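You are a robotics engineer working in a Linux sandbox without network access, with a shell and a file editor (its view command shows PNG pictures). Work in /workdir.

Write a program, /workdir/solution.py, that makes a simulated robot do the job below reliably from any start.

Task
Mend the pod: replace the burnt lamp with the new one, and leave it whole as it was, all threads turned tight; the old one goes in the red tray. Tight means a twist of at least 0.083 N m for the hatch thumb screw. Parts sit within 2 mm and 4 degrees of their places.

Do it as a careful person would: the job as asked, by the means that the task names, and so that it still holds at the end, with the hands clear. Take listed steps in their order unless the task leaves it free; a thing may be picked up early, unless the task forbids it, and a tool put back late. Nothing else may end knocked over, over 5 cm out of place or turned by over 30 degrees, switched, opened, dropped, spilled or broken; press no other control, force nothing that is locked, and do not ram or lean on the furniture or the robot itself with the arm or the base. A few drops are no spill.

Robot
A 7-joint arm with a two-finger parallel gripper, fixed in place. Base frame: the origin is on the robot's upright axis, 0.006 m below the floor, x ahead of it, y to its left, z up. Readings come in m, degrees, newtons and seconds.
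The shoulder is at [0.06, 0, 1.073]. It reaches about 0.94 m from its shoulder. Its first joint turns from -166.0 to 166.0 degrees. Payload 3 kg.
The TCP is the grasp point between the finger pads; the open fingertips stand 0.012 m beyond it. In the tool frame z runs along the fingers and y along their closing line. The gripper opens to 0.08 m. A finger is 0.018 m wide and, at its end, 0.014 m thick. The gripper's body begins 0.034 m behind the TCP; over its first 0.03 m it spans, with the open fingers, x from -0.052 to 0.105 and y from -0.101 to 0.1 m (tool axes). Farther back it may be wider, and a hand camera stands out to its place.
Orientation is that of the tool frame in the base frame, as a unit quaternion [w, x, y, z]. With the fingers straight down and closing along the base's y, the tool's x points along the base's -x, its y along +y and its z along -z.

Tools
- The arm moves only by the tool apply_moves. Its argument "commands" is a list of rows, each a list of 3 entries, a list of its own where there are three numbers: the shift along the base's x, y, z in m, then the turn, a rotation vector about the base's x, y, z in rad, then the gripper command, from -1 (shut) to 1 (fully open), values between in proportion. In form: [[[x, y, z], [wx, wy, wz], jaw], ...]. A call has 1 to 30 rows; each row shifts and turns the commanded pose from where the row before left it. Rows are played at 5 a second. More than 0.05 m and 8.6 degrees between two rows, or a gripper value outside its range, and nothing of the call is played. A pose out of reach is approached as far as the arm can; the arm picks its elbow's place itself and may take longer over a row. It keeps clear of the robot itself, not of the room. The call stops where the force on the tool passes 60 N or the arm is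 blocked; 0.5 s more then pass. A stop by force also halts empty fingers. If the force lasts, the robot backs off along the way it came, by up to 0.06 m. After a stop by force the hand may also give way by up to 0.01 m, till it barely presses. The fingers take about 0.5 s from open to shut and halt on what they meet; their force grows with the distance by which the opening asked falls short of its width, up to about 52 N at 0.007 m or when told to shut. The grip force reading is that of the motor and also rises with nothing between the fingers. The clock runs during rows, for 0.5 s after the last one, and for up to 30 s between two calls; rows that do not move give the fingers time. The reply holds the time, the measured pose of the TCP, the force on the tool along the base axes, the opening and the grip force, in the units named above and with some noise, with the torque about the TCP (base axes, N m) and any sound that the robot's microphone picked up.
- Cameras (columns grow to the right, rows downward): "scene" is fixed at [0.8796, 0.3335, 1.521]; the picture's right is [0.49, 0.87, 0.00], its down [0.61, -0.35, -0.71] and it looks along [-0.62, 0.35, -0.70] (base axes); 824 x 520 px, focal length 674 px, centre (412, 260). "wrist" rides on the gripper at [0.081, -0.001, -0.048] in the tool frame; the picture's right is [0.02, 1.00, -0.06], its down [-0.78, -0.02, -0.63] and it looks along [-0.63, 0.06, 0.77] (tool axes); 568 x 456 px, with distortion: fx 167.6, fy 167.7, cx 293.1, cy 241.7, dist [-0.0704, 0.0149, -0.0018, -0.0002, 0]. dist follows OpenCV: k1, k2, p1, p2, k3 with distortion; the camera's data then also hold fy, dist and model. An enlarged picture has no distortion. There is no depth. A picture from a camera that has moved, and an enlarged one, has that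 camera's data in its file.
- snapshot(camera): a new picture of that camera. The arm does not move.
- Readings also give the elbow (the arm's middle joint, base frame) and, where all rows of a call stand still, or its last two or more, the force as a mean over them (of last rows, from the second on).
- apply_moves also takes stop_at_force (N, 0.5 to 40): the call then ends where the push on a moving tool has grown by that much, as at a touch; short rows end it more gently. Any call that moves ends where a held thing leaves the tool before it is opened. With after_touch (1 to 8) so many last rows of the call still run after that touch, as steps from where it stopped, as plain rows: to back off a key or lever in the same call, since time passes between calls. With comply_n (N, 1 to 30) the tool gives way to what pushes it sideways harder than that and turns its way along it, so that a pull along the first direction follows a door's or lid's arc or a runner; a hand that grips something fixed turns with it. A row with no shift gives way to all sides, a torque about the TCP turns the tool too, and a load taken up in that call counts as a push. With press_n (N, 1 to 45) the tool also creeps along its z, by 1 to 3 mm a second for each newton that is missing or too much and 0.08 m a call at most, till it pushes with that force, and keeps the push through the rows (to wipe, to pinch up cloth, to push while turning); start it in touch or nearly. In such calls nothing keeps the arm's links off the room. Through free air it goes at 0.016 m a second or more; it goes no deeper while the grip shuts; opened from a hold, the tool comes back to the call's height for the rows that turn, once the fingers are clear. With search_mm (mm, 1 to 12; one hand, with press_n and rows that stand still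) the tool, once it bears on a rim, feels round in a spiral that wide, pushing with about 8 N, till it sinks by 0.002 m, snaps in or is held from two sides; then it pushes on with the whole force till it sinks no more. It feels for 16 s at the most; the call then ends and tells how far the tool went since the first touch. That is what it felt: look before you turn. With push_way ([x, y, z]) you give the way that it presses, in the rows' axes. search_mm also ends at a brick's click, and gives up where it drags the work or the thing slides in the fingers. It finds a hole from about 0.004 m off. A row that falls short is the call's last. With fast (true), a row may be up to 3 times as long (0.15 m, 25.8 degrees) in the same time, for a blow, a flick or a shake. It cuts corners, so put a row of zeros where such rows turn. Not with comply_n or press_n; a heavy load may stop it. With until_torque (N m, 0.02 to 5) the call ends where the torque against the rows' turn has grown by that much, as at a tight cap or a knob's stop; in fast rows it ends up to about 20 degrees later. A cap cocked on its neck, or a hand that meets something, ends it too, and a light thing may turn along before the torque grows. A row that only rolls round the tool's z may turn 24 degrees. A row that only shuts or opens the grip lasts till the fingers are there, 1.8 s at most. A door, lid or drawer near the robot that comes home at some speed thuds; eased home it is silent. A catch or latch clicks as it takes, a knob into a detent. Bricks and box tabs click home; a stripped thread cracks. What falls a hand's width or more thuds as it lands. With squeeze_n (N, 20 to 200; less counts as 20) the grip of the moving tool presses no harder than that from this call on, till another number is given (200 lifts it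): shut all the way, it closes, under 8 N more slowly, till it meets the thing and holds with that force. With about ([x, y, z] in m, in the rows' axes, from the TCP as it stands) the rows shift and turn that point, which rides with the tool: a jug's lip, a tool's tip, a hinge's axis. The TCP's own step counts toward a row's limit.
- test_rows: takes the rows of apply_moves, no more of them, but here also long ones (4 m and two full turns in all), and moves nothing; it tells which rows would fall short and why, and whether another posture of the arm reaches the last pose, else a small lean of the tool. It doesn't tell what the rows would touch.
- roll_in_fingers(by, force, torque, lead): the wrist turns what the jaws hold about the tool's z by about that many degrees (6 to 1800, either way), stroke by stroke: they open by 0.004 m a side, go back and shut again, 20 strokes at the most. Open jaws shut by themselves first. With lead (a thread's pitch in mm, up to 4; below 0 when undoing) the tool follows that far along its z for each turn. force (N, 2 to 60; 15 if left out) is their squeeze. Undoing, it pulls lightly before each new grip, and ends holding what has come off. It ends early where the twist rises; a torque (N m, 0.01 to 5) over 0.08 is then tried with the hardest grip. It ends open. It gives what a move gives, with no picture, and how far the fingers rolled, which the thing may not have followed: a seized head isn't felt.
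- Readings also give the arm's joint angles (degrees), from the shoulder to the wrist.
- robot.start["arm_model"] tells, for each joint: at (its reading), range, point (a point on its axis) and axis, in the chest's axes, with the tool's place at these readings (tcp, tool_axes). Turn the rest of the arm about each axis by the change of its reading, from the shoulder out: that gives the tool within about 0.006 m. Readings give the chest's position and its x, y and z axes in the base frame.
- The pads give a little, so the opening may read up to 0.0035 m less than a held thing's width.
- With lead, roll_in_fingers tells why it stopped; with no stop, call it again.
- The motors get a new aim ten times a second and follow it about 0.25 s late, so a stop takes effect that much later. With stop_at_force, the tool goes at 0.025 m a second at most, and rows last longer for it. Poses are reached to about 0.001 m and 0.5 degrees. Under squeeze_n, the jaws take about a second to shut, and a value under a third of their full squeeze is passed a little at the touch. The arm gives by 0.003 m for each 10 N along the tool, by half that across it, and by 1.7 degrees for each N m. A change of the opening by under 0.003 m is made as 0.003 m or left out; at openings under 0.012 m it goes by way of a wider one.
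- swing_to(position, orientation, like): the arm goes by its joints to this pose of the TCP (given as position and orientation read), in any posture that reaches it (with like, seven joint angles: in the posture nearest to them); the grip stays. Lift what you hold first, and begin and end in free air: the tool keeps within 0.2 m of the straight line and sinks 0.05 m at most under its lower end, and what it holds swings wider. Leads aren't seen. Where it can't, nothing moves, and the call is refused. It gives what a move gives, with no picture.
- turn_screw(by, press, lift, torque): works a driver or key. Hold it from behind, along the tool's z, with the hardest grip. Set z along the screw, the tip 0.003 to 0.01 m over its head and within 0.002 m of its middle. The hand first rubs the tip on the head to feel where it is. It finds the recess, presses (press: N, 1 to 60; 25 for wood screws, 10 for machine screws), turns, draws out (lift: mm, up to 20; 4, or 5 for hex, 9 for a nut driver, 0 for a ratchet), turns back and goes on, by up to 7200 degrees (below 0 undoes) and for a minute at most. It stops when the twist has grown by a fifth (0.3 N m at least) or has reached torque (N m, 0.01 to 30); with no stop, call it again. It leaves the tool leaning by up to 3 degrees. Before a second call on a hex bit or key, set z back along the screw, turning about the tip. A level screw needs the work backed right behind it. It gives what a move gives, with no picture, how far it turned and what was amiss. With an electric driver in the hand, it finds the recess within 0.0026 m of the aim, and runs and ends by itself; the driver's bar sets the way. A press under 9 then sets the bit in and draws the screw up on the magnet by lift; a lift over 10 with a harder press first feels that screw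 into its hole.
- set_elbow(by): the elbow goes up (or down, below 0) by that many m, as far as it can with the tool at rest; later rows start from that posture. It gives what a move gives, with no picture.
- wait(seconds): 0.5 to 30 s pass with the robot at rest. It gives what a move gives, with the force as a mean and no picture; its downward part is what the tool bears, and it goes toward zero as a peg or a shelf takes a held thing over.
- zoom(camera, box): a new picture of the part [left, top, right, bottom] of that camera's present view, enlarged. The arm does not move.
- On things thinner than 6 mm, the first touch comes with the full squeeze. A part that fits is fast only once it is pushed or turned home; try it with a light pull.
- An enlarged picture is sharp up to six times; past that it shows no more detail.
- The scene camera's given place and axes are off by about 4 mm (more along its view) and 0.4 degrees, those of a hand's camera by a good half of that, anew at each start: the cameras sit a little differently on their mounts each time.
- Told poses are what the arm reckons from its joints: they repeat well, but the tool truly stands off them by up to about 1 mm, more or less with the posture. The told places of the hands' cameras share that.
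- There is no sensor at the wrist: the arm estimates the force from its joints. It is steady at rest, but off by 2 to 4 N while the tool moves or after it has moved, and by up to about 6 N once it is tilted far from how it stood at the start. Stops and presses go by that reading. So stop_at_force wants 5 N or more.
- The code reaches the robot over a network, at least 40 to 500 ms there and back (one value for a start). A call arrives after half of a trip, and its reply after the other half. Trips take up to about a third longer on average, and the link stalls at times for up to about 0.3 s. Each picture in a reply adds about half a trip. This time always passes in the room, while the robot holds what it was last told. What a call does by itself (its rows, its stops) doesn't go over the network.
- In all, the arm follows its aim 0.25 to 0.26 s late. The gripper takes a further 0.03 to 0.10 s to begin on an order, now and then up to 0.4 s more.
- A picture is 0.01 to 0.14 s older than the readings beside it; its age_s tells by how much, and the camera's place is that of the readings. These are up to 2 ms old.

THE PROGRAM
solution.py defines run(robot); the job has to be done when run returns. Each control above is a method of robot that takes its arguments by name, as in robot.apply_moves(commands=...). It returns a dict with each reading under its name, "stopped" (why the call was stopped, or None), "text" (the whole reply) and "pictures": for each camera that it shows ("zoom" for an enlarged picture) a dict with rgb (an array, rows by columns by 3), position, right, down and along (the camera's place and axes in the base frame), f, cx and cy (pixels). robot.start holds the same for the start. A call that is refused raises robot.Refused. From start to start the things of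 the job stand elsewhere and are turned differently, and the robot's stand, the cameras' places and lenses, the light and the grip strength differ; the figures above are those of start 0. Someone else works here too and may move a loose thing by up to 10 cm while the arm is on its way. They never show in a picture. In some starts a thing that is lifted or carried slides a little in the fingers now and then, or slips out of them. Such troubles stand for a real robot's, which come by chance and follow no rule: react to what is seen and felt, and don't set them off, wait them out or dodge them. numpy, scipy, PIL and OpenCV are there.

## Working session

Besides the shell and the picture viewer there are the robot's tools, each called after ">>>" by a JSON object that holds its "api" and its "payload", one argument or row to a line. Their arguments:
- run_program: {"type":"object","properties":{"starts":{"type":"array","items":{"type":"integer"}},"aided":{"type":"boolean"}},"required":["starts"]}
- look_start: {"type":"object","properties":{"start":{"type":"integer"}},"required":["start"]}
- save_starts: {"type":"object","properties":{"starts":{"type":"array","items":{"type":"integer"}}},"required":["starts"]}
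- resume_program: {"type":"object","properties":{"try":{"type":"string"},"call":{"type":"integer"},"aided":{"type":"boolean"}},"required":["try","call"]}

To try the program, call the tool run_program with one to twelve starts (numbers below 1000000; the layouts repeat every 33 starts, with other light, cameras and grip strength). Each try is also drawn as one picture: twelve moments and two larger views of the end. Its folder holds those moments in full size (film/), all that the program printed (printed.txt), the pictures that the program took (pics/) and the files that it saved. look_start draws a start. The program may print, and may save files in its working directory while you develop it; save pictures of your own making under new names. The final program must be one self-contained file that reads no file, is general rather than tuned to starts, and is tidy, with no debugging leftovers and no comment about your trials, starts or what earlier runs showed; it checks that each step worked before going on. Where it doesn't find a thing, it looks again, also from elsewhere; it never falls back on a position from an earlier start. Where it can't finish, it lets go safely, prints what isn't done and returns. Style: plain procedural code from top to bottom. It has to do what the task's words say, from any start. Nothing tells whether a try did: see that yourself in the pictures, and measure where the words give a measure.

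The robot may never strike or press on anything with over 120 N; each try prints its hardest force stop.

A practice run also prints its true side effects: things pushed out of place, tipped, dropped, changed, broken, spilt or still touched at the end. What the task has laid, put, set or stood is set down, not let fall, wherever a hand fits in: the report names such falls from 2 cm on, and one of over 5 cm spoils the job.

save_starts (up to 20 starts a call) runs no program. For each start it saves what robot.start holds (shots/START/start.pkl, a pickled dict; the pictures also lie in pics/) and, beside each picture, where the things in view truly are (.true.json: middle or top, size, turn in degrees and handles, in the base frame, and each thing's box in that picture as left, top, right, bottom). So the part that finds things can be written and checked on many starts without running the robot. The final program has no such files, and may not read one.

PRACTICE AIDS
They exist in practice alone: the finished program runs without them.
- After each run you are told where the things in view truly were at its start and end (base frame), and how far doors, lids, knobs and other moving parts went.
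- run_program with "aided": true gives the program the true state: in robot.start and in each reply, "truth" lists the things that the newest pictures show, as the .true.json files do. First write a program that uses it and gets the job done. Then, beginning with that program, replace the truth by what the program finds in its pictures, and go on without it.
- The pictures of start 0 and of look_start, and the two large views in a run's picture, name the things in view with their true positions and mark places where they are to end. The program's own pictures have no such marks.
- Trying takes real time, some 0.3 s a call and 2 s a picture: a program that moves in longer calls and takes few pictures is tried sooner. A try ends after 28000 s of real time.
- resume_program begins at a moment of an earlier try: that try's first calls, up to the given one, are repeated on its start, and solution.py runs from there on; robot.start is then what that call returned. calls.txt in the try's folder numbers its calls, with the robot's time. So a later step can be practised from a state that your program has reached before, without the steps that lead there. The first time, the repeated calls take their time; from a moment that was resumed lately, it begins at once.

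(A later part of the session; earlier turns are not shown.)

```bash
cd /workdir && wc -l src/*.py && cat src/3_motion.py
```

```text
  196 src/1_shapes.py
  218 src/2_vision.py
  185 src/3_motion.py
  425 src/4_find.py
  420 src/5_steps.py
 1444 total


# ------------------------------------------------------------------ moving

def call(control, **arguments):
    JOB["reading"] = getattr(JOB["robot"], control)(**arguments)
    JOB["heard"] += "".join(line for line in JOB["reading"]["text"].splitlines() if "heard" in line)
    return JOB["reading"]


def hand():
    w, x, y, z = JOB["reading"]["orientation"]
    return pose(JOB["reading"]["position"], Rotation.from_quat([x, y, z, w]).as_matrix())


def fingers_down(position, yaw):
    """The tool upright, with its x (the camera's side) at this yaw."""
    return pose(position, turn(yaw * UP) @ np.diag([1.0, -1.0, -1.0]))


def outward(position):
    way = (position - JOB["shoulder"]) * [1, 1, 0]
    return way / length(way)


def bearing(position):
    return np.arctan2(*outward(position)[1::-1])


def spare_reach(T):
    """How much farther the arm could stretch at this pose of the tool."""
    wrist = T[:3, 3] - 0.207 * T[:3, 2] - JOB["shoulder"]
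    along = wrist @ T[:3, 2]
    return 0.716 - np.hypot(along, length(wrist - along * T[:3, 2]) - 0.088)


def leaned(T):
    """The pose with the fingers pointing outward just enough for the arm to reach it, by 45 degrees at most."""
    for _ in range(180):
        if spare_reach(T) < 0:
            T = swung(T, T[:3, 3], np.radians(0.25) * np.cross(outward(T[:3, 3]), UP))
    return T


def pulled_in(T):
    for _ in range(200):
        if spare_reach(T) < 0:
            T = pose(-2 * MM * outward(T[:3, 3])) @ T
    return T


def lean_and_yaw(T):
    """The tool's lean as a rotation vector, and its yaw in the range that the last joint can follow."""
    axis = np.cross(-UP, T[:3, 2])
    lean = axis * np.arctan2(length(axis), -T[2, 2]) / max(length(axis), 1e-9)
    wound = np.radians(JOB["reading"]["joint angles"][6] - JOB["wrist middle"])
    lowest = yaw_of(hand()) + wound + bearing(T[:3, 3]) - bearing(hand()[:3, 3]) - np.pi
    return lean, lowest + (yaw_of(turn(-lean) @ T[:3, :3]) - lowest) % (2 * np.pi)


def wrist_allows(T):
    return not 15 < np.degrees(lean_and_yaw(T)[1] - bearing(T[:3, 3])) % 360 < 75


def follow(poses, rest=0, **options):
    """Plays one row a pose, and rest still rows; False where a force or the arm's reach ended it early."""
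    poses = list(poses) + [poses[-1]] * rest
    for first in range(0, len(poses), 30):
        batch = poses[first:first + 30]
        rows = [[(B[:3, 3] - A[:3, 3]).tolist(), turn_between(A, B).tolist(), JOB["jaw"]]
                for A, B in zip([JOB["aim"]] + batch, batch)]
        reading = call("apply_moves", commands=rows, **options)
        cut_short = bool(reading["stopped"]) or "out of reach" in reading["text"]
        JOB["aim"] = hand() if cut_short or "press_n" in options else batch[-1]
        if cut_short:
            return False
    return True


def path(start, goal, step):
    (lean0, yaw0), (lean1, yaw1) = lean_and_yaw(start), lean_and_yaw(goal)
    count = int(max(apart(start, goal) / step, (abs(yaw1 - yaw0) + length(lean1 - lean0)) / 0.13)) + 1
    return [pose(start[:3, 3] + t * (goal[:3, 3] - start[:3, 3]), turn(lean0 + t * (lean1 - lean0)))
            @ fingers_down((0, 0, 0), yaw0 + t * (yaw1 - yaw0)) for t in np.arange(1, count + 1) / count]


def move(goal, step=0.02, rest=1):
    return follow(path(JOB["aim"], goal, step), rest)


def feel(goal, step=1.5 * MM, force=6):
    """Moves slowly to the goal; True where it touched something on the way."""
    return not follow(path(JOB["aim"], goal, step), stop_at_force=force)


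def settle(goal, within=0.3 * MM):
    """Moves to a pose in free air and works off the small error that the joints' friction leaves."""
    for _ in range(5):
        if not move(goal, rest=2) or (apart(hand(), goal) < within and length(turn_between(hand(), goal)) < 0.006):
            break
        JOB["aim"] = pose(goal[:3, 3] + 0.45 * (hand()[:3, 3] - goal[:3, 3]),
                          turn(0.45 * turn_between(goal, hand())) @ goal[:3, :3])


def travel(goal, headroom=0.05):
    """Goes up over the pod's top, across, and down to the goal."""
    height = JOB["pod"][2, 3] + headroom
    start, poses = JOB["aim"], []
    for corner in [raised(T, max(0.0, height - T[2, 3])) for T in (start, goal)] + [goal]:
        poses += [pulled_in(T) for T in path(start, corner, 0.025)]
        start = corner
    return follow(poses + path(poses[-1], goal, 0.025), rest=1)


def swing(*angles):
    """Takes the arm by its joints to these readings."""
    model = JOB["robot"].start["arm_model"]
    T = pose(model["tcp"], np.transpose(model["tool_axes"]))
    for k in reversed(range(7)):
        T = swung(T, np.array(model["point"][k]), np.radians(angles[k] - model["at"][k]) * np.array(model["axis"][k]))
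    x, y, z, w = Rotation.from_matrix(T[:3, :3]).as_quat().tolist()
    call("swing_to", position=(T[:3, 3] + JOB["reading"]["chest position"]).tolist(), orientation=[w, x, y, z],
         like=[float(angle) for angle in angles])
    JOB["aim"] = hand()


def unhook_arm(facing):
    """Takes a forearm that lies behind the robot's mast away from it, straight up, and round to the front."""
    for degrees, radius in (135, 0.48), (160, 0.46):
        move(fingers_down(JOB["shoulder"] + radius * turn(np.radians(degrees) * UP)[:, 0], np.radians(degrees - 160)))
    for shoulder, elbow, wrist in (-30, 140, 70), (-40, 100, 110), (-25, 50, 100), (-15, 35, 10):
        swing(160, shoulder, 15, elbow, 0, wrist, -20)
    for shoulder, elbow, wrist in (-15, 35, 10), (-15, 85, 30):
        swing(facing, shoulder, 0, elbow, 0, wrist, -20)


def square_arm():
    """Brings an elbow that stands out sideways into line with the shoulder and the hand."""
    if abs(JOB["reading"]["joint angles"][2]) > 20:
        ready = min(90, np.degrees(bearing(hand()[:3, 3]))), -10, 0, 125, 0, 65, -20
        try:
            swing(*ready)
        except JOB["robot"].Refused:
            unhook_arm(ready[0])
            swing(*ready)


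def open_to(width):
    JOB["jaw"] = float(min(1.0, width / 0.04 - 1))
    follow([JOB["aim"]], rest=1, squeeze_n=200)


def pinch(force):
    JOB["jaw"] = -1.0
    follow([JOB["aim"]], rest=1, squeeze_n=force)


def shut():
    pinch(20)
    pinch(200)


def press(force):
    follow([JOB["aim"]] * 6, press_n=force)


def empty():
    return JOB["jaw"] > -1 or JOB["reading"]["width"] < 4 * MM


def holds(width):
    return -4 * MM < JOB["reading"]["width"] - width * JOB["size"] < 2.5 * MM


def snapshot(camera):
    return view_of(JOB["robot"].snapshot(camera=camera)["pictures"][camera], camera == "wrist")


def close_up(point, radius):
    """An enlarged picture from the hand camera of what lies round a point."""
    lens = dict(JOB["lens"], told=hand() @ inverse(JOB["lens"]["hand"]) @ JOB["lens"]["told"])
    half = np.clip(lens["focal"][0] * radius / length(point - camera_of(lens)[:3, 3]), 40, 180)
    u, v = pixels(lens, point).clip(half, np.array(lens["log"].shape[1::-1]) - half)
    box = [int(u - half), int(v - half), int(u + half), int(v + half)]
    return view_of(JOB["robot"].zoom(camera="wrist", box=box)["pictures"]["zoom"], True)
```

```bash
cd /workdir && cat src/5_steps.py
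```

```text
# ------------------------------------------------------- taking and leaving

def grip(T, opening, width):
    """Goes in along the fingers to the pose and shuts them; True where they then hold a thing of that width."""
    open_to(opening)
    settle(T @ pose((0, 0, -0.015)))
    if feel(T) and apart(hand(), T) > 2.5 * MM:
        feel(T, force=8)
    if apart(hand(), T) < 2.5 * MM and length(turn_between(hand(), T)) < np.radians(4):
        shut()
        if holds(width):
            return True
        open_to(opening)
    move(T @ pose((0, 0, -0.03)), 0.01)
    return False


def squared(T):
    """The pose in the tool frame of a thing that lay at T, once the flat pads have turned it square."""
    held = inverse(hand()) @ T
    across = held[:3, np.abs(held[1, :3]).argmax()]
    return swung(held, np.array([0, 0, 8 * MM]), np.cross(across * np.sign(across[1]), (0, 1, 0)))


def let_go():
    """Opens the fingers and backs off; a thing that clings to a pad and comes along is put back and let go anew."""
    place, opening = JOB["aim"], max(0.022, JOB["reading"]["width"] + 0.008)
    for _ in range(5):
        open_to(opening)
        if not move(JOB["aim"] @ pose((0, 0, -0.025)), 0.01):
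            break
        pinch(20)
        if empty():
            break
        feel(place)
    open_to(opening)


def in_hand(held, parts, width, radius):
    """Measures a held thing whose pose in the tool frame is about that; gives it anew, or None."""
    if held is None or not holds(width):
        return None
    view = close_up((hand() @ held)[:3, 3], radius)
    T, share = fit([view], hand() @ held, parts, IN_FINGERS)
    if share < 0.65:
        guesses = [hand() @ pose(shift, turn((0, pitch, 0))) @ held
                   for shift in corners((-6, 0, 6), [0], (0, 4)) for pitch in (-0.15, 0, 0.15)]
        T, share = best_fit(fit([view], T, parts, IN_FINGERS) for T in guesses)
    return inverse(hand()) @ T if share > 0.45 else None


def set_down(goal):
    """Lowers what is held till it rests, at about the goal or under it, and lets go."""
    if not empty():
        move(raised(goal, 0.012), 0.01)
    for _ in range(3):
        if empty() or not feel(raised(goal, -0.012), 1 * MM, 6) or hand()[2, 3] < goal[2, 3] + 3 * MM:
            break
    move(raised(JOB["aim"], 0.5 * MM))
    let_go()


# ---------------------------------------------------------- the thumb screw

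def reach_screw(yaw=0):
    """Looks at the screw and puts the open fingers round its head; gives its height over home, or None."""
    open_to(0.028)
    height = see_screw(JOB["view"]) if see_pod(HANDLE) else None
    if height is None:
        return None
    T = leaned(fingers_down(on(JOB["pod"], SCREW_TOP)[:3, 3] + (height + 3 * MM) * UP,
                            yaw_of(JOB["pod"]) + np.radians(yaw)))
    settle(raised(T, 0.016))
    blocked = feel(T, 2 * MM) and feel(T, force=8)
    return None if blocked or apart(hand(), T) > 3 * MM else height


def spin(by, **options):
    """Runs the screw in or out between the fingers; gives why that stopped early."""
    reading = call("roll_in_fingers", by=float(by), lead=float(np.sign(by) * THREAD_PITCH / MM), **options)
    JOB["aim"] = hand()
    JOB["jaw"] = -1.0 if reading["width"] < 0.018 else reading["width"] / 0.04 - 1
    return reading["stopped"] or ""


def twist(way, force):
    """Gives the screw a quarter turn in or out with the hardest grip, pressing the pod down; True where it held fast.

    It holds fast where the wrist feels it twice, or where it drags the pod round on the board.
    """
    shut()
    press(force)
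    before, stops, dragged = JOB["pod"], 0, False
    for _ in range(6):
        if dragged or not holds(SCREW_WIDTH):
            break
        arc = [JOB["aim"] @ pose(rotation=turn(way * np.radians(2.5 * k) * UP)) for k in range(1, 7)]
        stops += not follow(arc, press_n=force, until_torque=0.25)
        follow_pod(HANDLE)
        dragged = -way * turn_between(before, JOB["pod"])[2] > np.radians(3)
    press(1)
    let_go()
    return dragged or stops >= 2


def undo_screw():
    """Breaks the screw loose and runs it out till it comes off its thread or rises no more."""
    for force in (8, 18, 30):
        if reach_screw(-45) is not None and not twist(-1, force):
            break
    before = 0.0
    for _ in range(9):
        height = reach_screw()
        if height is None:
            continue
        if "come off" in spin(-1800, force=30):
            feel(raised(JOB["aim"], -3 * MM), 0.7 * MM, 5)
        elif before < 3.5 * MM or height > before + 0.7 * MM:
            before = height
            continue
        let_go()
        return True
    return False


def tighten_screw():
    """Runs the screw home, gives it a hard twist, and checks that it then stands the full torque."""
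    twisted = False
    for _ in range(14):
        height = reach_screw()
        if height is None:
            continue
        if "torque" not in spin(min(1800, 360 * (max(height, 0) / THREAD_PITCH + 1)), force=20, torque=TIGHT):
            continue
        if twisted and height < 1.2 * MM:
            return True
        height = reach_screw(45)
        twisted = height is not None and height < 1.2 * MM
        if twisted:
            twist(1, 8)
        elif height is not None:
            spin(-360, force=30)
    return False


# ---------------------------------------------------------------- the hatch

def lift_hatch(hatch):
    """Takes the hatch by its handle and lifts it clear; gives its pose in the tool frame, or None."""
    travel(pulled_in(fingers_down(np.r_[hatch[:2, 3], max(hatch[2, 3], JOB["pod"][2, 3]) + 0.04], yaw_of(hatch))))
    hatch, share = fit([close_up(hatch[:3, 3], 0.075)], hatch, HATCH, SLIDES)
    T = hatch_grip(hatch)
    if share < 0.45 or T is None or not grip(T, 0.026, HANDLE_WIDTH):
        return None
    held = squared(hatch)
    if move(raised(JOB["aim"], 0.012), 1.5 * MM):
        move(raised(JOB["aim"], 0.02), 4 * MM)
    held = in_hand(held, HELD_HATCH, HANDLE_WIDTH, 0.075)
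    if held is None:
        set_down(T)
    return held


def take_hatch_off():
    """Stands the hatch, with the loose screw in its hole, on the board beside the pod."""
    hatch = JOB["pod"]
    for _ in range(5):
        spot = free_spot(59, 25, [fingers_down(39 * MM * UP, 0)], [(5, -76, 0), (5, 76, 0)])
        hatch = find_hatch(hatch) if see_pod([]) else None
        if spot is None or hatch is None:
            return False
        held = lift_hatch(hatch)
        if held is None:
            continue
        if apart(hatch, JOB["pod"]) < 2 * MM and nose_shift() > 6 * MM:     # the pod still hangs on the screw
            set_down(hatch @ inverse(held))
            undo_screw()
            continue
        place = on(spot, HATCH_DEPTH * UP)
        travel(raised(place, 0.02) @ inverse(held), 0.047)
        now = in_hand(held, HELD_HATCH, HANDLE_WIDTH, 0.075)
        set_down(place @ inverse(held if now is None else now))
        hatch = find_hatch(hand() @ held)
        if hatch is None:
            return False
        if hatch[2, 3] < JOB["pod"][2, 3] - 0.03 and tilt_of(hatch) < 20:
            JOB["hatch"] = hatch
            return True
    return False


def lower_hatch(held):
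    """Tucks the hatch into the bay, nose end first; True where it came down to its seat."""
    nose = np.array([56.5 * MM, 0, -HATCH_DEPTH]) * JOB["size"]
    stations = (-2, 24, 3.5), (-2, 12.5, 3.5), (1.6, 12.5, 3.5), (1.2, 10, 0), (0.6, 8, 0), (0.6, -3, 0)
    way = [leaned(JOB["pod"] @ pose((x * MM, 0, z * MM * JOB["size"]))
                  @ swung(np.eye(4), nose, (0, np.radians(pitch), 0)) @ inverse(held)) for x, z, pitch in stations]
    settle(way[0])
    for T in way[1:]:
        if feel(T, 0.8 * MM, 8):
            break
    return holds(HANDLE_WIDTH) and (hand() @ held)[2, 3] < JOB["pod"][2, 3] + 1.5 * MM


def put_hatch_back():
    hatch = JOB.pop("hatch")
    for _ in range(7):
        hatch = find_hatch(hatch) if see_pod([]) else None
        if hatch is None:
            return False
        if apart(hatch, JOB["pod"]) < 1.8 * MM and length(turn_between(hatch, JOB["pod"])) < np.radians(2):
            return True
        held = lift_hatch(hatch)
        if held is None:
            continue
        for _ in range(3):
            travel(leaned(raised(JOB["pod"], 0.035) @ inverse(held)))
            hatch = hand() @ held
            if not holds(HANDLE_WIDTH) or not (nose_shift() < 1.3 * MM or see_pod([], 0, -60)):
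                break
            now = in_hand(held, HELD_HATCH, HANDLE_WIDTH, 0.075)
            held = held if now is None else now
            if lower_hatch(held):
                break
        let_go()
    return False


# ---------------------------------------------------------------- the lamps

def pry_lamp_out():
    """Levers the burnt lamp off its blade, as a straight pull would lift the pod; gives its pose in the tool frame."""
    if not see_pod(POST, -30):
        return None
    seat = on(JOB["pod"], SEAT)
    lamp, share = fit([close_up(seat[:3, 3], 0.04)], seat, BURNT_LAMP, SLIDES)
    if share < 0.5 or not grip(leaned(fingers_down(lamp[:3, 3] + 19 * MM * UP, yaw_of(seat))), 0.026, LAMP_WIDTH):
        return None
    held = inverse(hand()) @ lamp
    JOB["heard"] = ""
    heel, start = on(lamp, (-16 * MM, 0, 0))[:3, 3], JOB["aim"]
    for degrees in range(2, 27, 2):
        if "pop" not in JOB["heard"] and holds(LAMP_WIDTH):
            follow([swung(start, heel, -np.radians(degrees - k) * seat[:3, 1]) for k in (1, 0)])
    if move(raised(JOB["aim"], 0.008), 2 * MM):
        move(raised(start, 0.03), 5 * MM)
    if not holds(LAMP_WIDTH):
        let_go()
        return None
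    return held


def pick_lamp(lamp, plan, burnt):
    """Takes up a loose lamp; gives its pose in the tool frame, or None."""
    if plan is None:
        return None
    T, width, opening = plan
    travel(T @ pose((0, 0, -0.035)))
    now, share = fit_lamp([close_up(lamp[:3, 3], 0.04)], lamp, burnt, SLIDES)
    T = now @ inverse(lamp) @ T
    if share < 0.4 or not grip(T, opening, width):
        return None
    if (T[:3, 0] + 0.1 * T[:3, 1]) @ now[:3, 0] < 0:
        now = now @ level_pose((0, 0, 0), np.pi)
    held = squared(now)
    move(T @ pose((0, 0, -0.025)), 6 * MM)
    if not holds(width):
        let_go()
        return None
    return held


def lay_in_tray():
    points = obstacles()
    points = points[length(points - JOB["tray"][:3, 3]) > 0.06]
    options = [leaned(fingers_down(JOB["tray"][:3, 3] + 11 * MM * UP, np.radians(yaw))) for yaw in range(0, 360, 10)]
    goal = max(filter(wrist_allows, options), key=lambda T: min(0.02, gap_to(hand_boxes(0.03), T, points))
               - 0.002 * length(turn_between(T, JOB["aim"])))
    travel(raised(goal, 0.07))
    if not empty() and not (see_tray(snapshot("wrist")) or find_tray()):
        return False
    goal[:2, 3] = JOB["tray"][:2, 3]
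    if not empty():
        travel(leaned(raised(goal, 0.03)), 0)
    if holds(LAMP_LENGTH):      # fingers this wide apart have no room to open under the rim
        feel(leaned(raised(goal, 0.008)))
        let_go()
    else:
        set_down(leaned(goal))
    return True


def scrap_burnt_lamp():
    if not find_tray():
        return False
    held = pry_lamp_out()
    for _ in range(6):
        if held is not None and not lay_in_tray():
            return False
        lamp = find_lamp(hand()[:3, 3], True)
        if lamp is None:
            return False
        see_tray(snapshot("wrist"))
        if in_tray(on(lamp, LAMP_MIDDLE)[:3, 3], -8 * MM):
            return True
        seated = apart(lamp, on(JOB["pod"], SEAT)) < 2.5 * MM
        held = pry_lamp_out() if seated else pick_lamp(lamp, lamp_grip(lamp), True)
    return False


def move_lamp_aside(held, spot):
    """Sets a lamp down on a free spot, where it can be taken anew."""
    goal = spot @ righting(held)
    travel(raised(goal, 0.03), 0.06)
    set_down(goal)


def push_home():
    JOB["heard"] = ""
    for force in (10, 20, 30, 38, 45):
        if "snap" not in JOB["heard"]:
            press(force)
    press(1)


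def press_lamp_down(lamp):
    """Pushes a lamp that stands too high on its blade home with the shut fingertips."""
    T = leaned(fingers_down(on(lamp, LAMP_TOP)[:3, 3], yaw_of(JOB["pod"])) @ pose((0, 0, -FINGERTIP)))
    open_to(0)
    settle(raised(T, 0.008))
    feel(raised(T, -0.006), 1 * MM)
    push_home()
    let_go()


def plug_lamp_in(held):
    held = pose(held[:3, 3] * [1, 0, 1]) @ fingers_down((0, 0, 0), 0)
    if travel(pulled_in(over_pod(-35, 0, 60))) and see_pod(POST + placed(SOCKET, SEAT), -35):
        seat = on(JOB["pod"], SEAT)
        for height in (0.016, 0.009):
            now = in_hand(held, NEW_LAMP, LAMP_WIDTH, 0.03)
            held = held if now is None else now
            if holds(LAMP_WIDTH):
                settle(leaned(raised(seat, height) @ inverse(held)))
        if holds(LAMP_WIDTH):
            feel(leaned(seat @ inverse(held)), 1 * MM)
        if holds(LAMP_WIDTH):
            push_home()
    let_go()


def fit_new_lamp():
    near, pressed = carry(JOB["pod"], (0.2, -0.05, 0)), False
    for _ in range(10):
        lamp = find_lamp(near, False)
        if lamp is None:
            return False
        near = lamp[:3, 3]
        if in_bay(near) and see_pod(POST, -30):
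            off = near - on(JOB["pod"], SEAT)[:3, 3]
            if length(off) < 1.5 * MM and tilt_of(lamp) < 3:
                return True
            if length(off[:2]) < 1.5 * MM and tilt_of(lamp) < 8 and not pressed:
                press_lamp_down(lamp)
                pressed = True
                continue
        pressed = False
        plan = lamp_grip(lamp, to_right=tilt_of(lamp) > 45)
        if plan is None:
            return False
        square = plan[1] == LAMP_WIDTH and (inverse(plan[0]) @ lamp)[2, 2] < -np.cos(np.radians(4))
        spot = None if square else lamp_spot(inverse(plan[0]) @ lamp)
        if spot is None and not square:
            return False
        held = pick_lamp(lamp, plan, False)
        if held is not None:
            plug_lamp_in(held) if square else move_lamp_aside(held, spot)
            near = hand()[:3, 3]
    return False


# ------------------------------------------------------------------ the job

def stand_clear():
    """Sets down what is still held and takes the open hand up."""
    if not empty() and hand()[2, 3] > JOB["pod"][2, 3] + 0.04:
        spot = lamp_spot(fingers_down(19 * MM * UP, 0))
        if spot is not None:
            travel(fingers_down(spot[:3, 3] + 0.06 * UP, yaw_of(spot)))
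        feel(raised(JOB["aim"], board_height() - hand()[2, 3]), 3 * MM)
    if JOB["jaw"] == -1:
        let_go()
    move(pulled_in(raised(JOB["aim"], 0.1)))


def run(robot):
    JOB.clear()
    JOB.update(robot=robot, reading=robot.start, heard="", jaw=1.0, size=1.0, mount=np.eye(4),
               clutter=np.zeros((0, 3)))
    JOB["shoulder"] = np.add(robot.start["chest position"], robot.start["arm_model"]["point"][1])
    JOB["wrist middle"] = np.mean(robot.start["arm_model"]["range"][6])
    JOB["aim"] = hand()
    JOB["lens"] = snapshot("wrist")
    steps = [("find the pod", survey),
             ("undo the thumb screw", undo_screw),
             ("take the hatch off", take_hatch_off),
             ("put the burnt lamp in the red tray", scrap_burnt_lamp),
             ("fit the new lamp", fit_new_lamp),
             ("put the hatch back", put_hatch_back),
             ("tighten the thumb screw", tighten_screw)]
    try:
        square_arm()
        while steps and steps[0][1]():
            steps.pop(0)
    except robot.Refused as refusal:
        print("The robot refused a call:", refusal)
    print("Not done: " + "; ".join(name for name, _ in steps) if steps else "The pod is mended.")
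    stand_clear()
```

```bash
cd /workdir && cat src/4_find.py
```

```text
# ---------------------------------------------------------- finding things

def on(T, point):
    """The pose T shifted to a point of its shape."""
    return T @ pose(np.asarray(point) * JOB["size"])


def over_pod(x, y, z, yaw=0):
    """The tool upright at a place given in mm from the pod's origin, turned by yaw degrees from its nose."""
    return fingers_down(carry(JOB["pod"], np.array([x, y, z]) * MM), yaw_of(JOB["pod"]) + np.radians(yaw))


def board_height():
    return on(JOB["pod"], BOARD_TOP)[2, 3]


def grounds():
    return [("wood", board_height()), ("table", board_height() - BOARD_THICKNESS)]


def overview(point, height=0.19):
    """A wide picture from high over a point, with the camera on the robot's side."""
    above = np.r_[point[:2], JOB["pod"][2, 3] + height] + 0.02 * outward(point)
    travel(pulled_in(fingers_down(above, bearing(point) - np.radians(160))), headroom=0.1)
    return snapshot("wrist")


def two_views(point, radius):
    views = []
    for yaw in bearing(point) - np.radians([130, 20]):
        above = np.r_[point[:2], JOB["pod"][2, 3] + 0.05]
        travel(pulled_in(fingers_down(above, yaw) @ pose((-0.03, 0, 0))))
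        views.append(close_up(point, radius))
    return views


def lookouts(point):
    return [point] + [carry(JOB["pod"], (x, y, 0)) for x, y in ((0.2, -0.08), (0, -0.1), (-0.2, -0.04), (0, 0.1))]


def spot_pod():
    """The shut pod's pose to a few mm, from the scene camera and then from above."""
    for attempt in range(5):
        if attempt:
            aside = swung(JOB["aim"], JOB["shoulder"], 0.35 * attempt * (-1) ** attempt * UP)
            move(pose((0.4 - length((aside[:3, 3] - JOB["shoulder"])[:2])) * outward(aside[:3, 3])) @ aside)
        for camera in ("scene", "wrist"):
            first = snapshot(camera)
            T = search(first, SHUT_POD_LOOKS, camera_of(first)[2, 3] - np.geomspace(0.15, 1.4, 45))[0][1]
            score, JOB["pod"] = polish([first], SHUT_POD_LOOKS, T, (3 * MM, 3 * MM, 15 * MM, 0, 0, 0.05))
            if score < 0.8:
                continue
            second = overview(JOB["pod"][:3, 3])
            T = search(second, SHUT_POD_LOOKS, JOB["pod"][2, 3] + np.linspace(-0.06, 0.06, 13))[0][1]
            score, JOB["pod"] = polish([second], SHUT_POD_LOOKS, T, (3 * MM, 3 * MM, 4 * MM, 0, 0, 0.05))
            if score > 0.8:
                return True
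    return False


def survey():
    """Measures the shut pod from all sides, which also gives its size and the hand camera's true seat."""
    parts = POD + HANDLE + WINDOWS + placed(SCREW, SCREW_TOP)
    for _ in range(3):
        JOB.update(mount=np.eye(4), size=1.0)
        if not spot_pod():
            return False
        views = [close_up(JOB["pod"][:3, 3] - 0.03 * UP, 0.13)]
        for x, y, z, yaw, pitch in ((20, 0, 55, -180, 0), (0, 0, 45, -90, 0), (0, -30, 50, -90, -25),
                                    (0, 0, 45, 45, 0), (-50, 0, 80, 0, 0), (0, 0, 45, 0, 0)):
            T = pulled_in(pitched(over_pod(x, y, z, yaw), np.radians(pitch)))
            if wrist_allows(T) and move(T, rest=2):
                views.append(close_up(carry(JOB["pod"], (0.012, 0, 0)), 0.065))
            if len(views) == 2:
                JOB["pod"] = fit(views, JOB["pod"], parts, STANDS, 12 * MM)[0]
        for reach in (8 * MM, 3 * MM):
            JOB["pod"] = fit(views, JOB["pod"], parts, STANDS, reach, calibrate=True)[0]
        if len(views) > 3 and min(fit([view], JOB["pod"], parts, FIXED, MM)[1] for view in views) > 0.5:
            JOB["leaflet"] = leaflet_points(overview(JOB["pod"][:3, 3]))
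            return True
        move(raised(JOB["aim"], 0.15))
    return False


def see_pod(parts, x=0, y=0):
    """Goes over the pod and measures where it stands now; searches for it where it has been moved."""
    last = JOB["pod"]
    for lookout in lookouts(last[:3, 3]):
        travel(pulled_in(over_pod(x, y, 60 if JOB["jaw"] == -1 else 45)))
        if follow_pod(parts):
            return True
        found = [T for score, T in search(overview(lookout), POD_LOOKS, [last[2, 3]])
                 if score > 0.6 and apart(T, last) < 0.16 and length(turn_between(last, T)) < 1.5]
        JOB["pod"] = found[0] if found else last
    JOB["pod"] = last
    return False


def follow_pod(parts):
    """Measures the pod from where the hand is, if it has shifted by no more than a few mm."""
    JOB["view"] = close_up(carry(JOB["pod"], (0.012, 0, 0)), 0.075)
    T, share = best_fit(fit([JOB["view"]], JOB["pod"], POD + parts, SLIDES, reach) for reach in (2 * MM, 7 * MM))
    if share > 0.55:
        JOB["pod"] = T
    return share > 0.55


def nose_shift():
    """How far the band at the pod's nose, which shows past a held hatch, has moved; endless where it is gone."""
    T, share = fit([close_up(carry(JOB["pod"], (0.04, 0, 0)), 0.06)], JOB["pod"], NOSE_BAND, SLIDES, 3 * MM)
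    return apart(on(T, (0.068, 0, 0)), on(JOB["pod"], (0.068, 0, 0))) if share > 0.5 else np.inf


def see_screw(view):
    """How far the thumb screw's top is above where it sits when screwed home, or None."""
    home = on(JOB["pod"], SCREW_TOP)
    T, share = best_fit(fit([view], raised(home, mm * MM), SCREW, UPRIGHT_SHIFT, 2 * MM) for mm in range(0, 13, 3))
    return T[2, 3] - home[2, 3] if share > 0.5 else None


def off_wood(view, points):
    """By how much these points are redder, yellower and brighter in blue than the board round the pod."""
    board = carry(JOB["pod"], corners(np.linspace(-120, 120, 25), (-70, -60, -50, 50), [-73]))
    wood = np.median(colours_at(view, pixels(view, board)) @ CHROMA, 0)
    return colours_at(view, pixels(view, points)) @ CHROMA - wood


def behind_pod(view, points):
    to_pod = inverse(JOB["pod"])
    eye, points = carry(to_pod, camera_of(view)[:3, 3]), carry(to_pod, points)
    return hidden_by(HULL_ROOM * 1.1, eye, points) | hidden_by(corners(both(90), both(45), (-80, -60)), eye, points)


def behind_leaflet(view, point):
    way = camera_of(view)[:3, 3] - point
    return (length(np.cross(JOB["leaflet"] - point, way / length(way))) < 8 * MM).any()


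def leaflet_points(view):
    """Points on the leaflet: a steep wall from the near edge of the largest sheet of paper behind the pod."""
    away = JOB["pod"][:3, 1] * np.sign(JOB["pod"][:3, 1] @ outward(JOB["pod"][:3, 3]))
    near_edge = carry(on(JOB["pod"], BOARD_TOP), corners(np.arange(-300, 350, 4), [0], [-BOARD_THICKNESS / MM]))
    table = near_edge[:, None] + np.arange(0.02, 0.35, 0.002)[:, None] * away
    _, yellower, brighter = np.moveaxis(off_wood(view, table), -1, 0)
    paper = (yellower < -0.1) & (brighter > 0.1) & ~behind_pod(view, table) & ~behind_hand(view, table)
    shapes = cv2.findContours(np.uint8(paper), cv2.RETR_EXTERNAL, cv2.CHAIN_APPROX_SIMPLE)[0]
    sheet = np.zeros(paper.shape, np.uint8)
    if shapes:
        cv2.fillConvexPoly(sheet, cv2.convexHull(max(shapes, key=cv2.contourArea)), 1)
    foot = table[np.arange(len(table)), sheet.argmax(1)][sheet.any(1)][::2]
    return (foot[:, None] + np.arange(0, 0.2, 0.01)[:, None] * (UP + 0.35 * away)).reshape(-1, 3)


def patches(view, mask, near, lengths, widths):
    """The mask's patches of that size (mm) on the level of a point, nearest first: (pose, half sides)."""
    found = []
    for shape in cv2.findContours(mask.astype(np.uint8), cv2.RETR_EXTERNAL, cv2.CHAIN_APPROX_NONE)[0]:
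        if len(shape) > 12 and in_picture(view, shape, 1).all():
            middle, sides, angle = cv2.minAreaRect(np.float32(on_level(view, shape[:, 0], near[2])[:, :2] / MM))
            if lengths[0] < max(sides) < lengths[1] and widths[0] < min(sides) < widths[1]:
                T = level_pose(np.r_[np.array(middle) * MM, near[2]], np.radians(angle + 90 * (sides[1] > sides[0])))
                found.append((T, np.sort(sides)[::-1] * MM / 2))
    return sorted(found, key=lambda item: length(item[0][:3, 3] - near))


def see_tray(view):
    """Notes the pose of the red tray's rim and its half sides, where the picture shows them."""
    near = np.r_[JOB["pod"][:2, 3], board_height() + 12 * MM]
    for T, half_sides in patches(view, view["log"] @ np.float32(TINTS["red"]) > 0.85, near, (70, 125), (55, 105)):
        if apart(T, JOB["pod"]) < 0.6:
            JOB["tray"], JOB["tray sides"] = T, half_sides
            return True
    return False


def find_tray():
    near = JOB["tray"][:3, 3] if "tray" in JOB else JOB["pod"][:3, 3]
    return any(see_tray(overview(lookout)) for lookout in lookouts(near))


def in_bay(point):
    return (np.abs(carry(inverse(JOB["pod"]), point)) < np.array([58, 24, 35]) * MM * JOB["size"]).all()


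def in_tray(point, margin=0.0):
    return (np.abs(carry(inverse(JOB["tray"]), point)) < np.r_[JOB["tray sides"], 16 * MM] + margin).all()


def lamp_patches(view, near, burnt):
    """The patches on a point's level that have a lamp's colour and size, the likeliest first."""
    red, green, blue = np.moveaxis(view["log"], -1, 0)
    if burnt:
        masks = [(red - green > least) & (red - green < 0.7) & (red < np.log(level))
                 for least in (0.1, 0.2, 0.3) for level in (70, 90, 115, 150)]
    else:
        masks = [(green - red > level) & (green - blue > level - 0.15) for level in (0.55, 0.42, 0.3, 0.15)]
    masks = [cv2.medianBlur(cv2.morphologyEx(np.uint8(mask), cv2.MORPH_CLOSE, np.ones((3, 3))), 5) for mask in masks]
    found = [item for mask in masks for item in patches(view, mask, near, (24, 55), (10, 32))]
    return sorted(found, key=lambda item: length(item[0][:3, 3] - near)) if burnt else found


def bulbs_seen(views, lamp):
    """How many points of the bulbs that should show at this pose are blue, less those that are not."""
    points = np.vstack([ring(x, 1.2, 14.5, 4) for x in (-10.6, 0, 10.6)]) * JOB["size"]
    count = 0
    for view in views:
        shown = ~hidden_by(LAMP_BODY * JOB["size"], carry(inverse(lamp), camera_of(view)[:3, 3]), points)
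        count += shown @ np.sign(colours_at(view, pixels(view, carry(lamp, points))) @ [-1, -1, 2] - 0.4)
    return count


def lamp_guesses(views, near, burnt):
    """A few level poses for a lamp's middle, from the patches on which two pictures agree best."""
    first, second = ([T for T, _ in lamp_patches(view, near, burnt) if length(T[:3, 3] - near) < 0.045]
                     for view in views)
    eye, other_eye = (camera_of(view)[:3, 3] for view in views)
    pairs, guesses = [], []
    for A in first:
        for B in second:
            ways = np.c_[A[:3, 3] - eye, other_eye - B[:3, 3]]
            along = np.linalg.lstsq(ways, other_eye - eye, rcond=None)[0]
            miss = length(eye + ways @ along - other_eye) + 0.02 * abs(np.sin(yaw_of(A) - yaw_of(B)))
            pairs.append((miss, level_pose(eye + along[0] * ways[:, 0], yaw_of(A))))
    for _, T in sorted(pairs, key=lambda item: item[0]):
        if all(apart(T, other) > 2.5 * MM for other in guesses):
            guesses.append(T)
    return guesses[:5]


def fit_lamp(views, T, burnt, freedom, reach=4 * MM):
    in_red = burnt and in_tray(on(T, LAMP_MIDDLE)[:3, 3])
    return fit(views, T, BURNT_IN_TRAY if in_red else BURNT_LAMP if burnt else NEW_LAMP, freedom, reach)


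def measure_lamp(views, near, burnt):
    """The pose of a lamp that two pictures show, however it lies, and the share of its outline that fits."""
    middles = lamp_guesses(views, near, burnt)
    if not middles:
        return None, 0.0
    lamp, share = best_fit(fit_lamp(views, on(T, -LAMP_MIDDLE), burnt, STANDS) for T in middles)
    if share < 0.85:
        steps = np.random.default_rng(0).uniform(-1, 1, (80, 6)) * (4 * MM, 2 * MM, 2 * MM, np.pi, 0.8, 0.2)
        guesses = [middles[k % len(middles)] @ nudge(step * [1, 1, 1, 0, 1, 1]) @ nudge(step * [0, 0, 0, 1, 0, 0])
                   for k, step in enumerate(steps)]
        tumbled = best_fit(fit_lamp(views, on(T, -LAMP_MIDDLE), burnt, TUMBLES, 6 * MM) for T in guesses)[0]
        tumbled, tumbled_share = fit_lamp(views, tumbled, burnt, TUMBLES)
        if tumbled_share > share + 0.12:
            lamp, share = tumbled, tumbled_share
    flipped = on(lamp, 2 * LAMP_MIDDLE) @ nudge((0, 0, 0, np.pi, 0, 0))
    return flipped if not burnt and bulbs_seen(views, flipped) > bulbs_seen(views, lamp) else lamp, share


def clutter_points(views, near):
    """Points on what stands round a place and is redder than the board, such as the screw's block."""
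    points = np.r_[near[:2], board_height()] + corners(np.arange(-50, 51, 2), np.arange(-50, 51, 2), (6, 11, 15))
    inside = np.ones(len(points), bool)
    for view in views:
        red = colours_at(view, pixels(view, points)) @ TINTS["red"]
        inside &= in_picture(view, pixels(view, points)) & (red > np.median(np.r_[red[red > 0], 0.2]) + 0.11)
    return points[inside]


def find_lamp(near, burnt):
    """The pose of a lamp, wherever it is, or None."""
    for lookout in lookouts(near):
        view = overview(lookout, 0.13)
        places = [T[:3, 3] for T, _ in lamp_patches(view, np.r_[near[:2], board_height() + 5 * MM], burnt)
                  if spare_reach(leaned(fingers_down(T[:3, 3], 0))) >= 0 and not behind_leaflet(view, T[:3, 3])]
        seat = on(JOB["pod"], SEAT + LAMP_MIDDLE)[:3, 3]
        inside = [T[:3, 3] for T, _ in lamp_patches(view, seat, burnt) if in_bay(T[:3, 3])]
        places = inside + [seat] + places if in_bay(np.r_[near[:2], seat[2]]) else places[:1] + inside + places
        for _ in range(3):
            if places:
                views = two_views(places[0], 0.055)
                T, share = measure_lamp(views, places[0], burnt)
                if share > 0.45:
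                    JOB["clutter"] = clutter_points(views, T[:3, 3])
                    return T
                places = [place for place in places if length(place - places[0]) > 0.02]
    return None


def measure_hatch(views, guess):
    """The pose of the hatch near that one, upright or askew, or None."""
    best, most = fit(views, level_pose(guess[:3, 3], yaw_of(guess)), HATCH, STANDS, 6 * MM)
    if most > 0.85:
        return best
    for roll in (0, -0.6, 0.6):
        T = guess @ nudge((0, 0, 0, roll, 0, 0))
        T = polish(views, HATCH_CLOSE_LOOKS, T, (0.01, 0.015, 0.02, 0.3, 0.1, 0.1), 4000)[1]
        T, share = fit(views, T, HATCH, TUMBLES)
        if share > most + 0.05:
            best, most = T, share
    return best if most > 0.5 else None


def find_hatch(last):
    """The pose of the hatch, which was last over about that place, on the pod or beside it; or None."""
    x, y, _ = carry(inverse(JOB["pod"]), last[:3, 3])
    guesses = [level_pose(np.r_[last[:2, 3], board_height() + HATCH_DEPTH], yaw_of(last)),
               JOB["pod"] @ pose((0, np.clip(y, -0.02, 0.02), 0))]
    for guess in guesses[::-1] if np.hypot(x, y) < 0.045 else guesses:
        T = measure_hatch(two_views(guess[:3, 3] - 8 * MM * UP, 0.085), guess)
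        if T is not None:
            return T
    for lookout in lookouts(last[:3, 3]):
        view = overview(lookout)
        found = [item for name, height in grounds() for item in search(view, hatch_looks(name), [height + HATCH_DEPTH])]
        guess = max(found, key=lambda item: item[0] - behind_leaflet(view, item[1][:3, 3]))[1]
        T = measure_hatch(two_views(guess[:3, 3] - 8 * MM * UP, 0.085), guess)
        if T is not None:
            return T
    return None


# ------------------------------------------------------- room for the hand

def filled(T, half_length, half_width, low, high):
    axes = [np.linspace(a, b, int((b - a) / (5 * MM)) + 2) / MM
            for a, b in (both(half_length), both(half_width), (low, high))]
    return carry(T, corners(*axes))


def obstacles():
    """Points on the open pod and on the other things that the hand must keep off."""
    xs = np.r_[np.linspace(-135, -57, 18), np.linspace(57, 126, 20)][:, None]
    radii = np.interp(xs, (-135, -115, -114, -83, 81, 109, 110, 120, 126), (17, 13, 19, 25.6, 25.6, 19, 16, 10.5, 0))
    angles = np.radians(np.arange(-20, 201, 12))
    hull = np.stack(np.broadcast_arrays(xs, radii * np.cos(angles), radii * np.sin(angles) - 25), -1) * MM
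    lips = corners(np.linspace(-55, 55, 23), (-25, -20, 20, 25), (-30, -18))
    floor = corners(np.linspace(-55, 55, 12), (-10, 0, 10), [-31])
    socket = corners(np.linspace(-17, 17, 8), (-7, 0, 7), [0]) + SEAT
    blade = corners(np.linspace(-9, 9, 5), [0], [6.5]) + SEAT
    post = corners((31, 37, 43), (-6, 0, 6), (-25, -15, -5))
    stand = corners(np.linspace(-82, 82, 30), both(40), (-70, -62))
    pod = np.vstack([hull.reshape(-1, 3), lips, floor, socket, blade, post, stand])
    points = [carry(JOB["pod"], pod * JOB["size"]), JOB["leaflet"], JOB["clutter"]]
    if "tray" in JOB:
        points.append(filled(JOB["tray"], *JOB["tray sides"], 2 * MM, 3 * MM))
    if "hatch" in JOB:
        points.append(filled(JOB["hatch"], 58 * MM, 25 * MM, -20 * MM, 0))
        points.append(filled(JOB["hatch"], 46 * MM, 8 * MM, 12 * MM, 13 * MM))
    return np.vstack(points)


def gap_to(boxes, T, points):
    local = carry(inverse(T), points)
    return min(np.maximum(box.min(0) - local, local - box.max(0)).max(1).min() for box in boxes)


def free_spot(half_length, half_width, tools, wishes):
    """A pose on bare board near one of the wishes (x, y, yaw in the pod's frame), with room for the tool poses."""
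    view, points = overview(JOB["pod"][:3, 3]), obstacles()
    footprint = corners(np.linspace(-half_length - 5, half_length + 5, 17),
                        np.linspace(-half_width - 5, half_width + 5, 9), [0])
    body = corners(both(half_length), both(half_width), (0, 40))
    options = []
    for x, y, yaw in wishes:
        for shift in corners(np.arange(-60, 61, 10), np.arange(-60, 61, 4), [0]):
            T = on(JOB["pod"], BOARD_TOP) @ level_pose(np.array([x, y, 0]) * MM + shift, np.radians(yaw))
            stains = (length(off_wood(view, carry(T, footprint)) * [1, 0.6, 0]) - 0.17).clip(0, 0.3)
            options.append((stains.mean() * 20 + length(shift) + 0.3 * length(T[:2, 3] - JOB["shoulder"][:2]), T))
    for _, T in sorted(options, key=lambda item: item[0]):
        if gap_to([body], T, points) > 6 * MM and all(
                spare_reach(T @ tool) > 5 * MM and wrist_allows(T @ tool)
                and gap_to(hand_boxes(0.045), T @ tool, points) > 6 * MM for tool in tools):
            return T
    return None


def hatch_grip(hatch):
    """The tool's pose at the handle, slanting with the hatch as far as there is room for the hand; or None."""
    handle, boxes, points = on(hatch, (-8 * MM, 0, 7 * MM)), np.array(hand_boxes(0.026)), obstacles()
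    slant = np.arctan2(hatch[2, 1], hatch[2, 2])
    for less in np.clip(slant, -0.6, 0.6) * np.linspace(0, 1, 7):
        T = leaned(handle @ pose(rotation=turn((-less, 0, 0))) @ fingers_down((0, 0, 7.4 * MM), 0))
        if wrist_allows(T) and gap_to(boxes[4:], T, points) > 0 and carry(T, boxes)[..., 2].min() > board_height():
            return T
    return None


def righting(held):
    """The tool's pose over a spot that sets a held lamp on it, as upright as the board leaves the hand room for."""
    tool = pitched(fingers_down((0, 0, 0), 0), np.clip(np.arctan2(held[0, 2], -held[2, 2]), -0.35, 0.75))
    body = carry(tool @ held, LAMP_BODY * JOB["size"])
    return pose(-np.r_[body[:, :2].mean(0), body[:, 2].min()]) @ tool


def lamp_spot(held):
    """A free spot where the held lamp can be set down, and then be taken square across its width."""
    tools = [righting(held), fingers_down(19 * MM * UP, yaw_of(righting(held) @ held))]
    return free_spot(25, 25, tools, [(x, -105, yaw) for x in both(160) for yaw in (0, -90)])


def lamp_grip(lamp, to_right=False):
    """The least awkward pose of the tool for taking a lamp that lies about, the width it meets and its opening."""
    points, options, dice = obstacles(), [], np.random.default_rng(0)
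    middle = pitched(level_pose(on(lamp, LAMP_MIDDLE)[:3, 3], yaw_of(lamp)), -np.arcsin(lamp[2, 0]))
    extents = np.ptp(carry(inverse(middle) @ lamp, LAMP_BODY * JOB["size"]), axis=0)
    ground = carry(lamp, LAMP_BODY * JOB["size"])[:, 2].min()
    for quarter in range(4):
        width = LAMP_LENGTH if quarter % 2 else LAMP_WIDTH
        along, opening = extents[quarter % 2], extents[1 - quarter % 2] + 8 * MM
        boxes = np.array(hand_boxes(opening))
        square = middle @ fingers_down((0, 0, 6.5 * MM - extents[2] / 2), quarter * np.pi / 2)
        slant = (np.arctan2(*(inverse(square) @ lamp)[2:0:-1, 1 - quarter % 2]) + np.pi / 4) % (np.pi / 2) - np.pi / 4
        tries = dice.uniform(-1, 1, (2500, 6)) * (dice.uniform(size=(2500, 6)) < [0.7, 0.3, 0.7, 0.6, 0.5, 0.7])
        for shift, sink, pitch, roll, yaw, lag in tries * [min(along / 2 - 2 * MM, 12 * MM), 3 * MM, 0.8, 0.3, 0.25, 1]:
            lean = turn((roll + slant * (1 - abs(lag)), 0, yaw)) @ turn((0, pitch, 0))
            T = square @ pose((shift, 0, abs(sink)), lean) @ pose((0, 0, -FINGERTIP))
            lift = max(0.0, ground + 1.5 * MM - carry(T, boxes)[..., 2].min())
            cost = quarter % 2 + np.abs([shift, sink, lift, pitch, roll, yaw, slant * lag]) @ [30, 50, 150, 2, 5, 3, 1]
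            cost += 8 * to_right * T[:3, 2] @ lamp[:3, 2] - 2 * to_right * (quarter % 2)
            if lift < 2 * MM + 6 * MM * abs(pitch) and spare_reach(T) > 0:
                options.append((cost, raised(T, lift), width, opening, boxes))
    best, least = None, np.inf
    for cost, T, width, opening, boxes in sorted(options, key=lambda item: item[0]):
        if cost < least and wrist_allows(T):
            gap = gap_to(boxes, T, points)
            cost += max(0.0, 3 - gap / MM)
            if gap > -2 * MM and cost < least:
                best, least = (T, width, opening), cost
    return best
```

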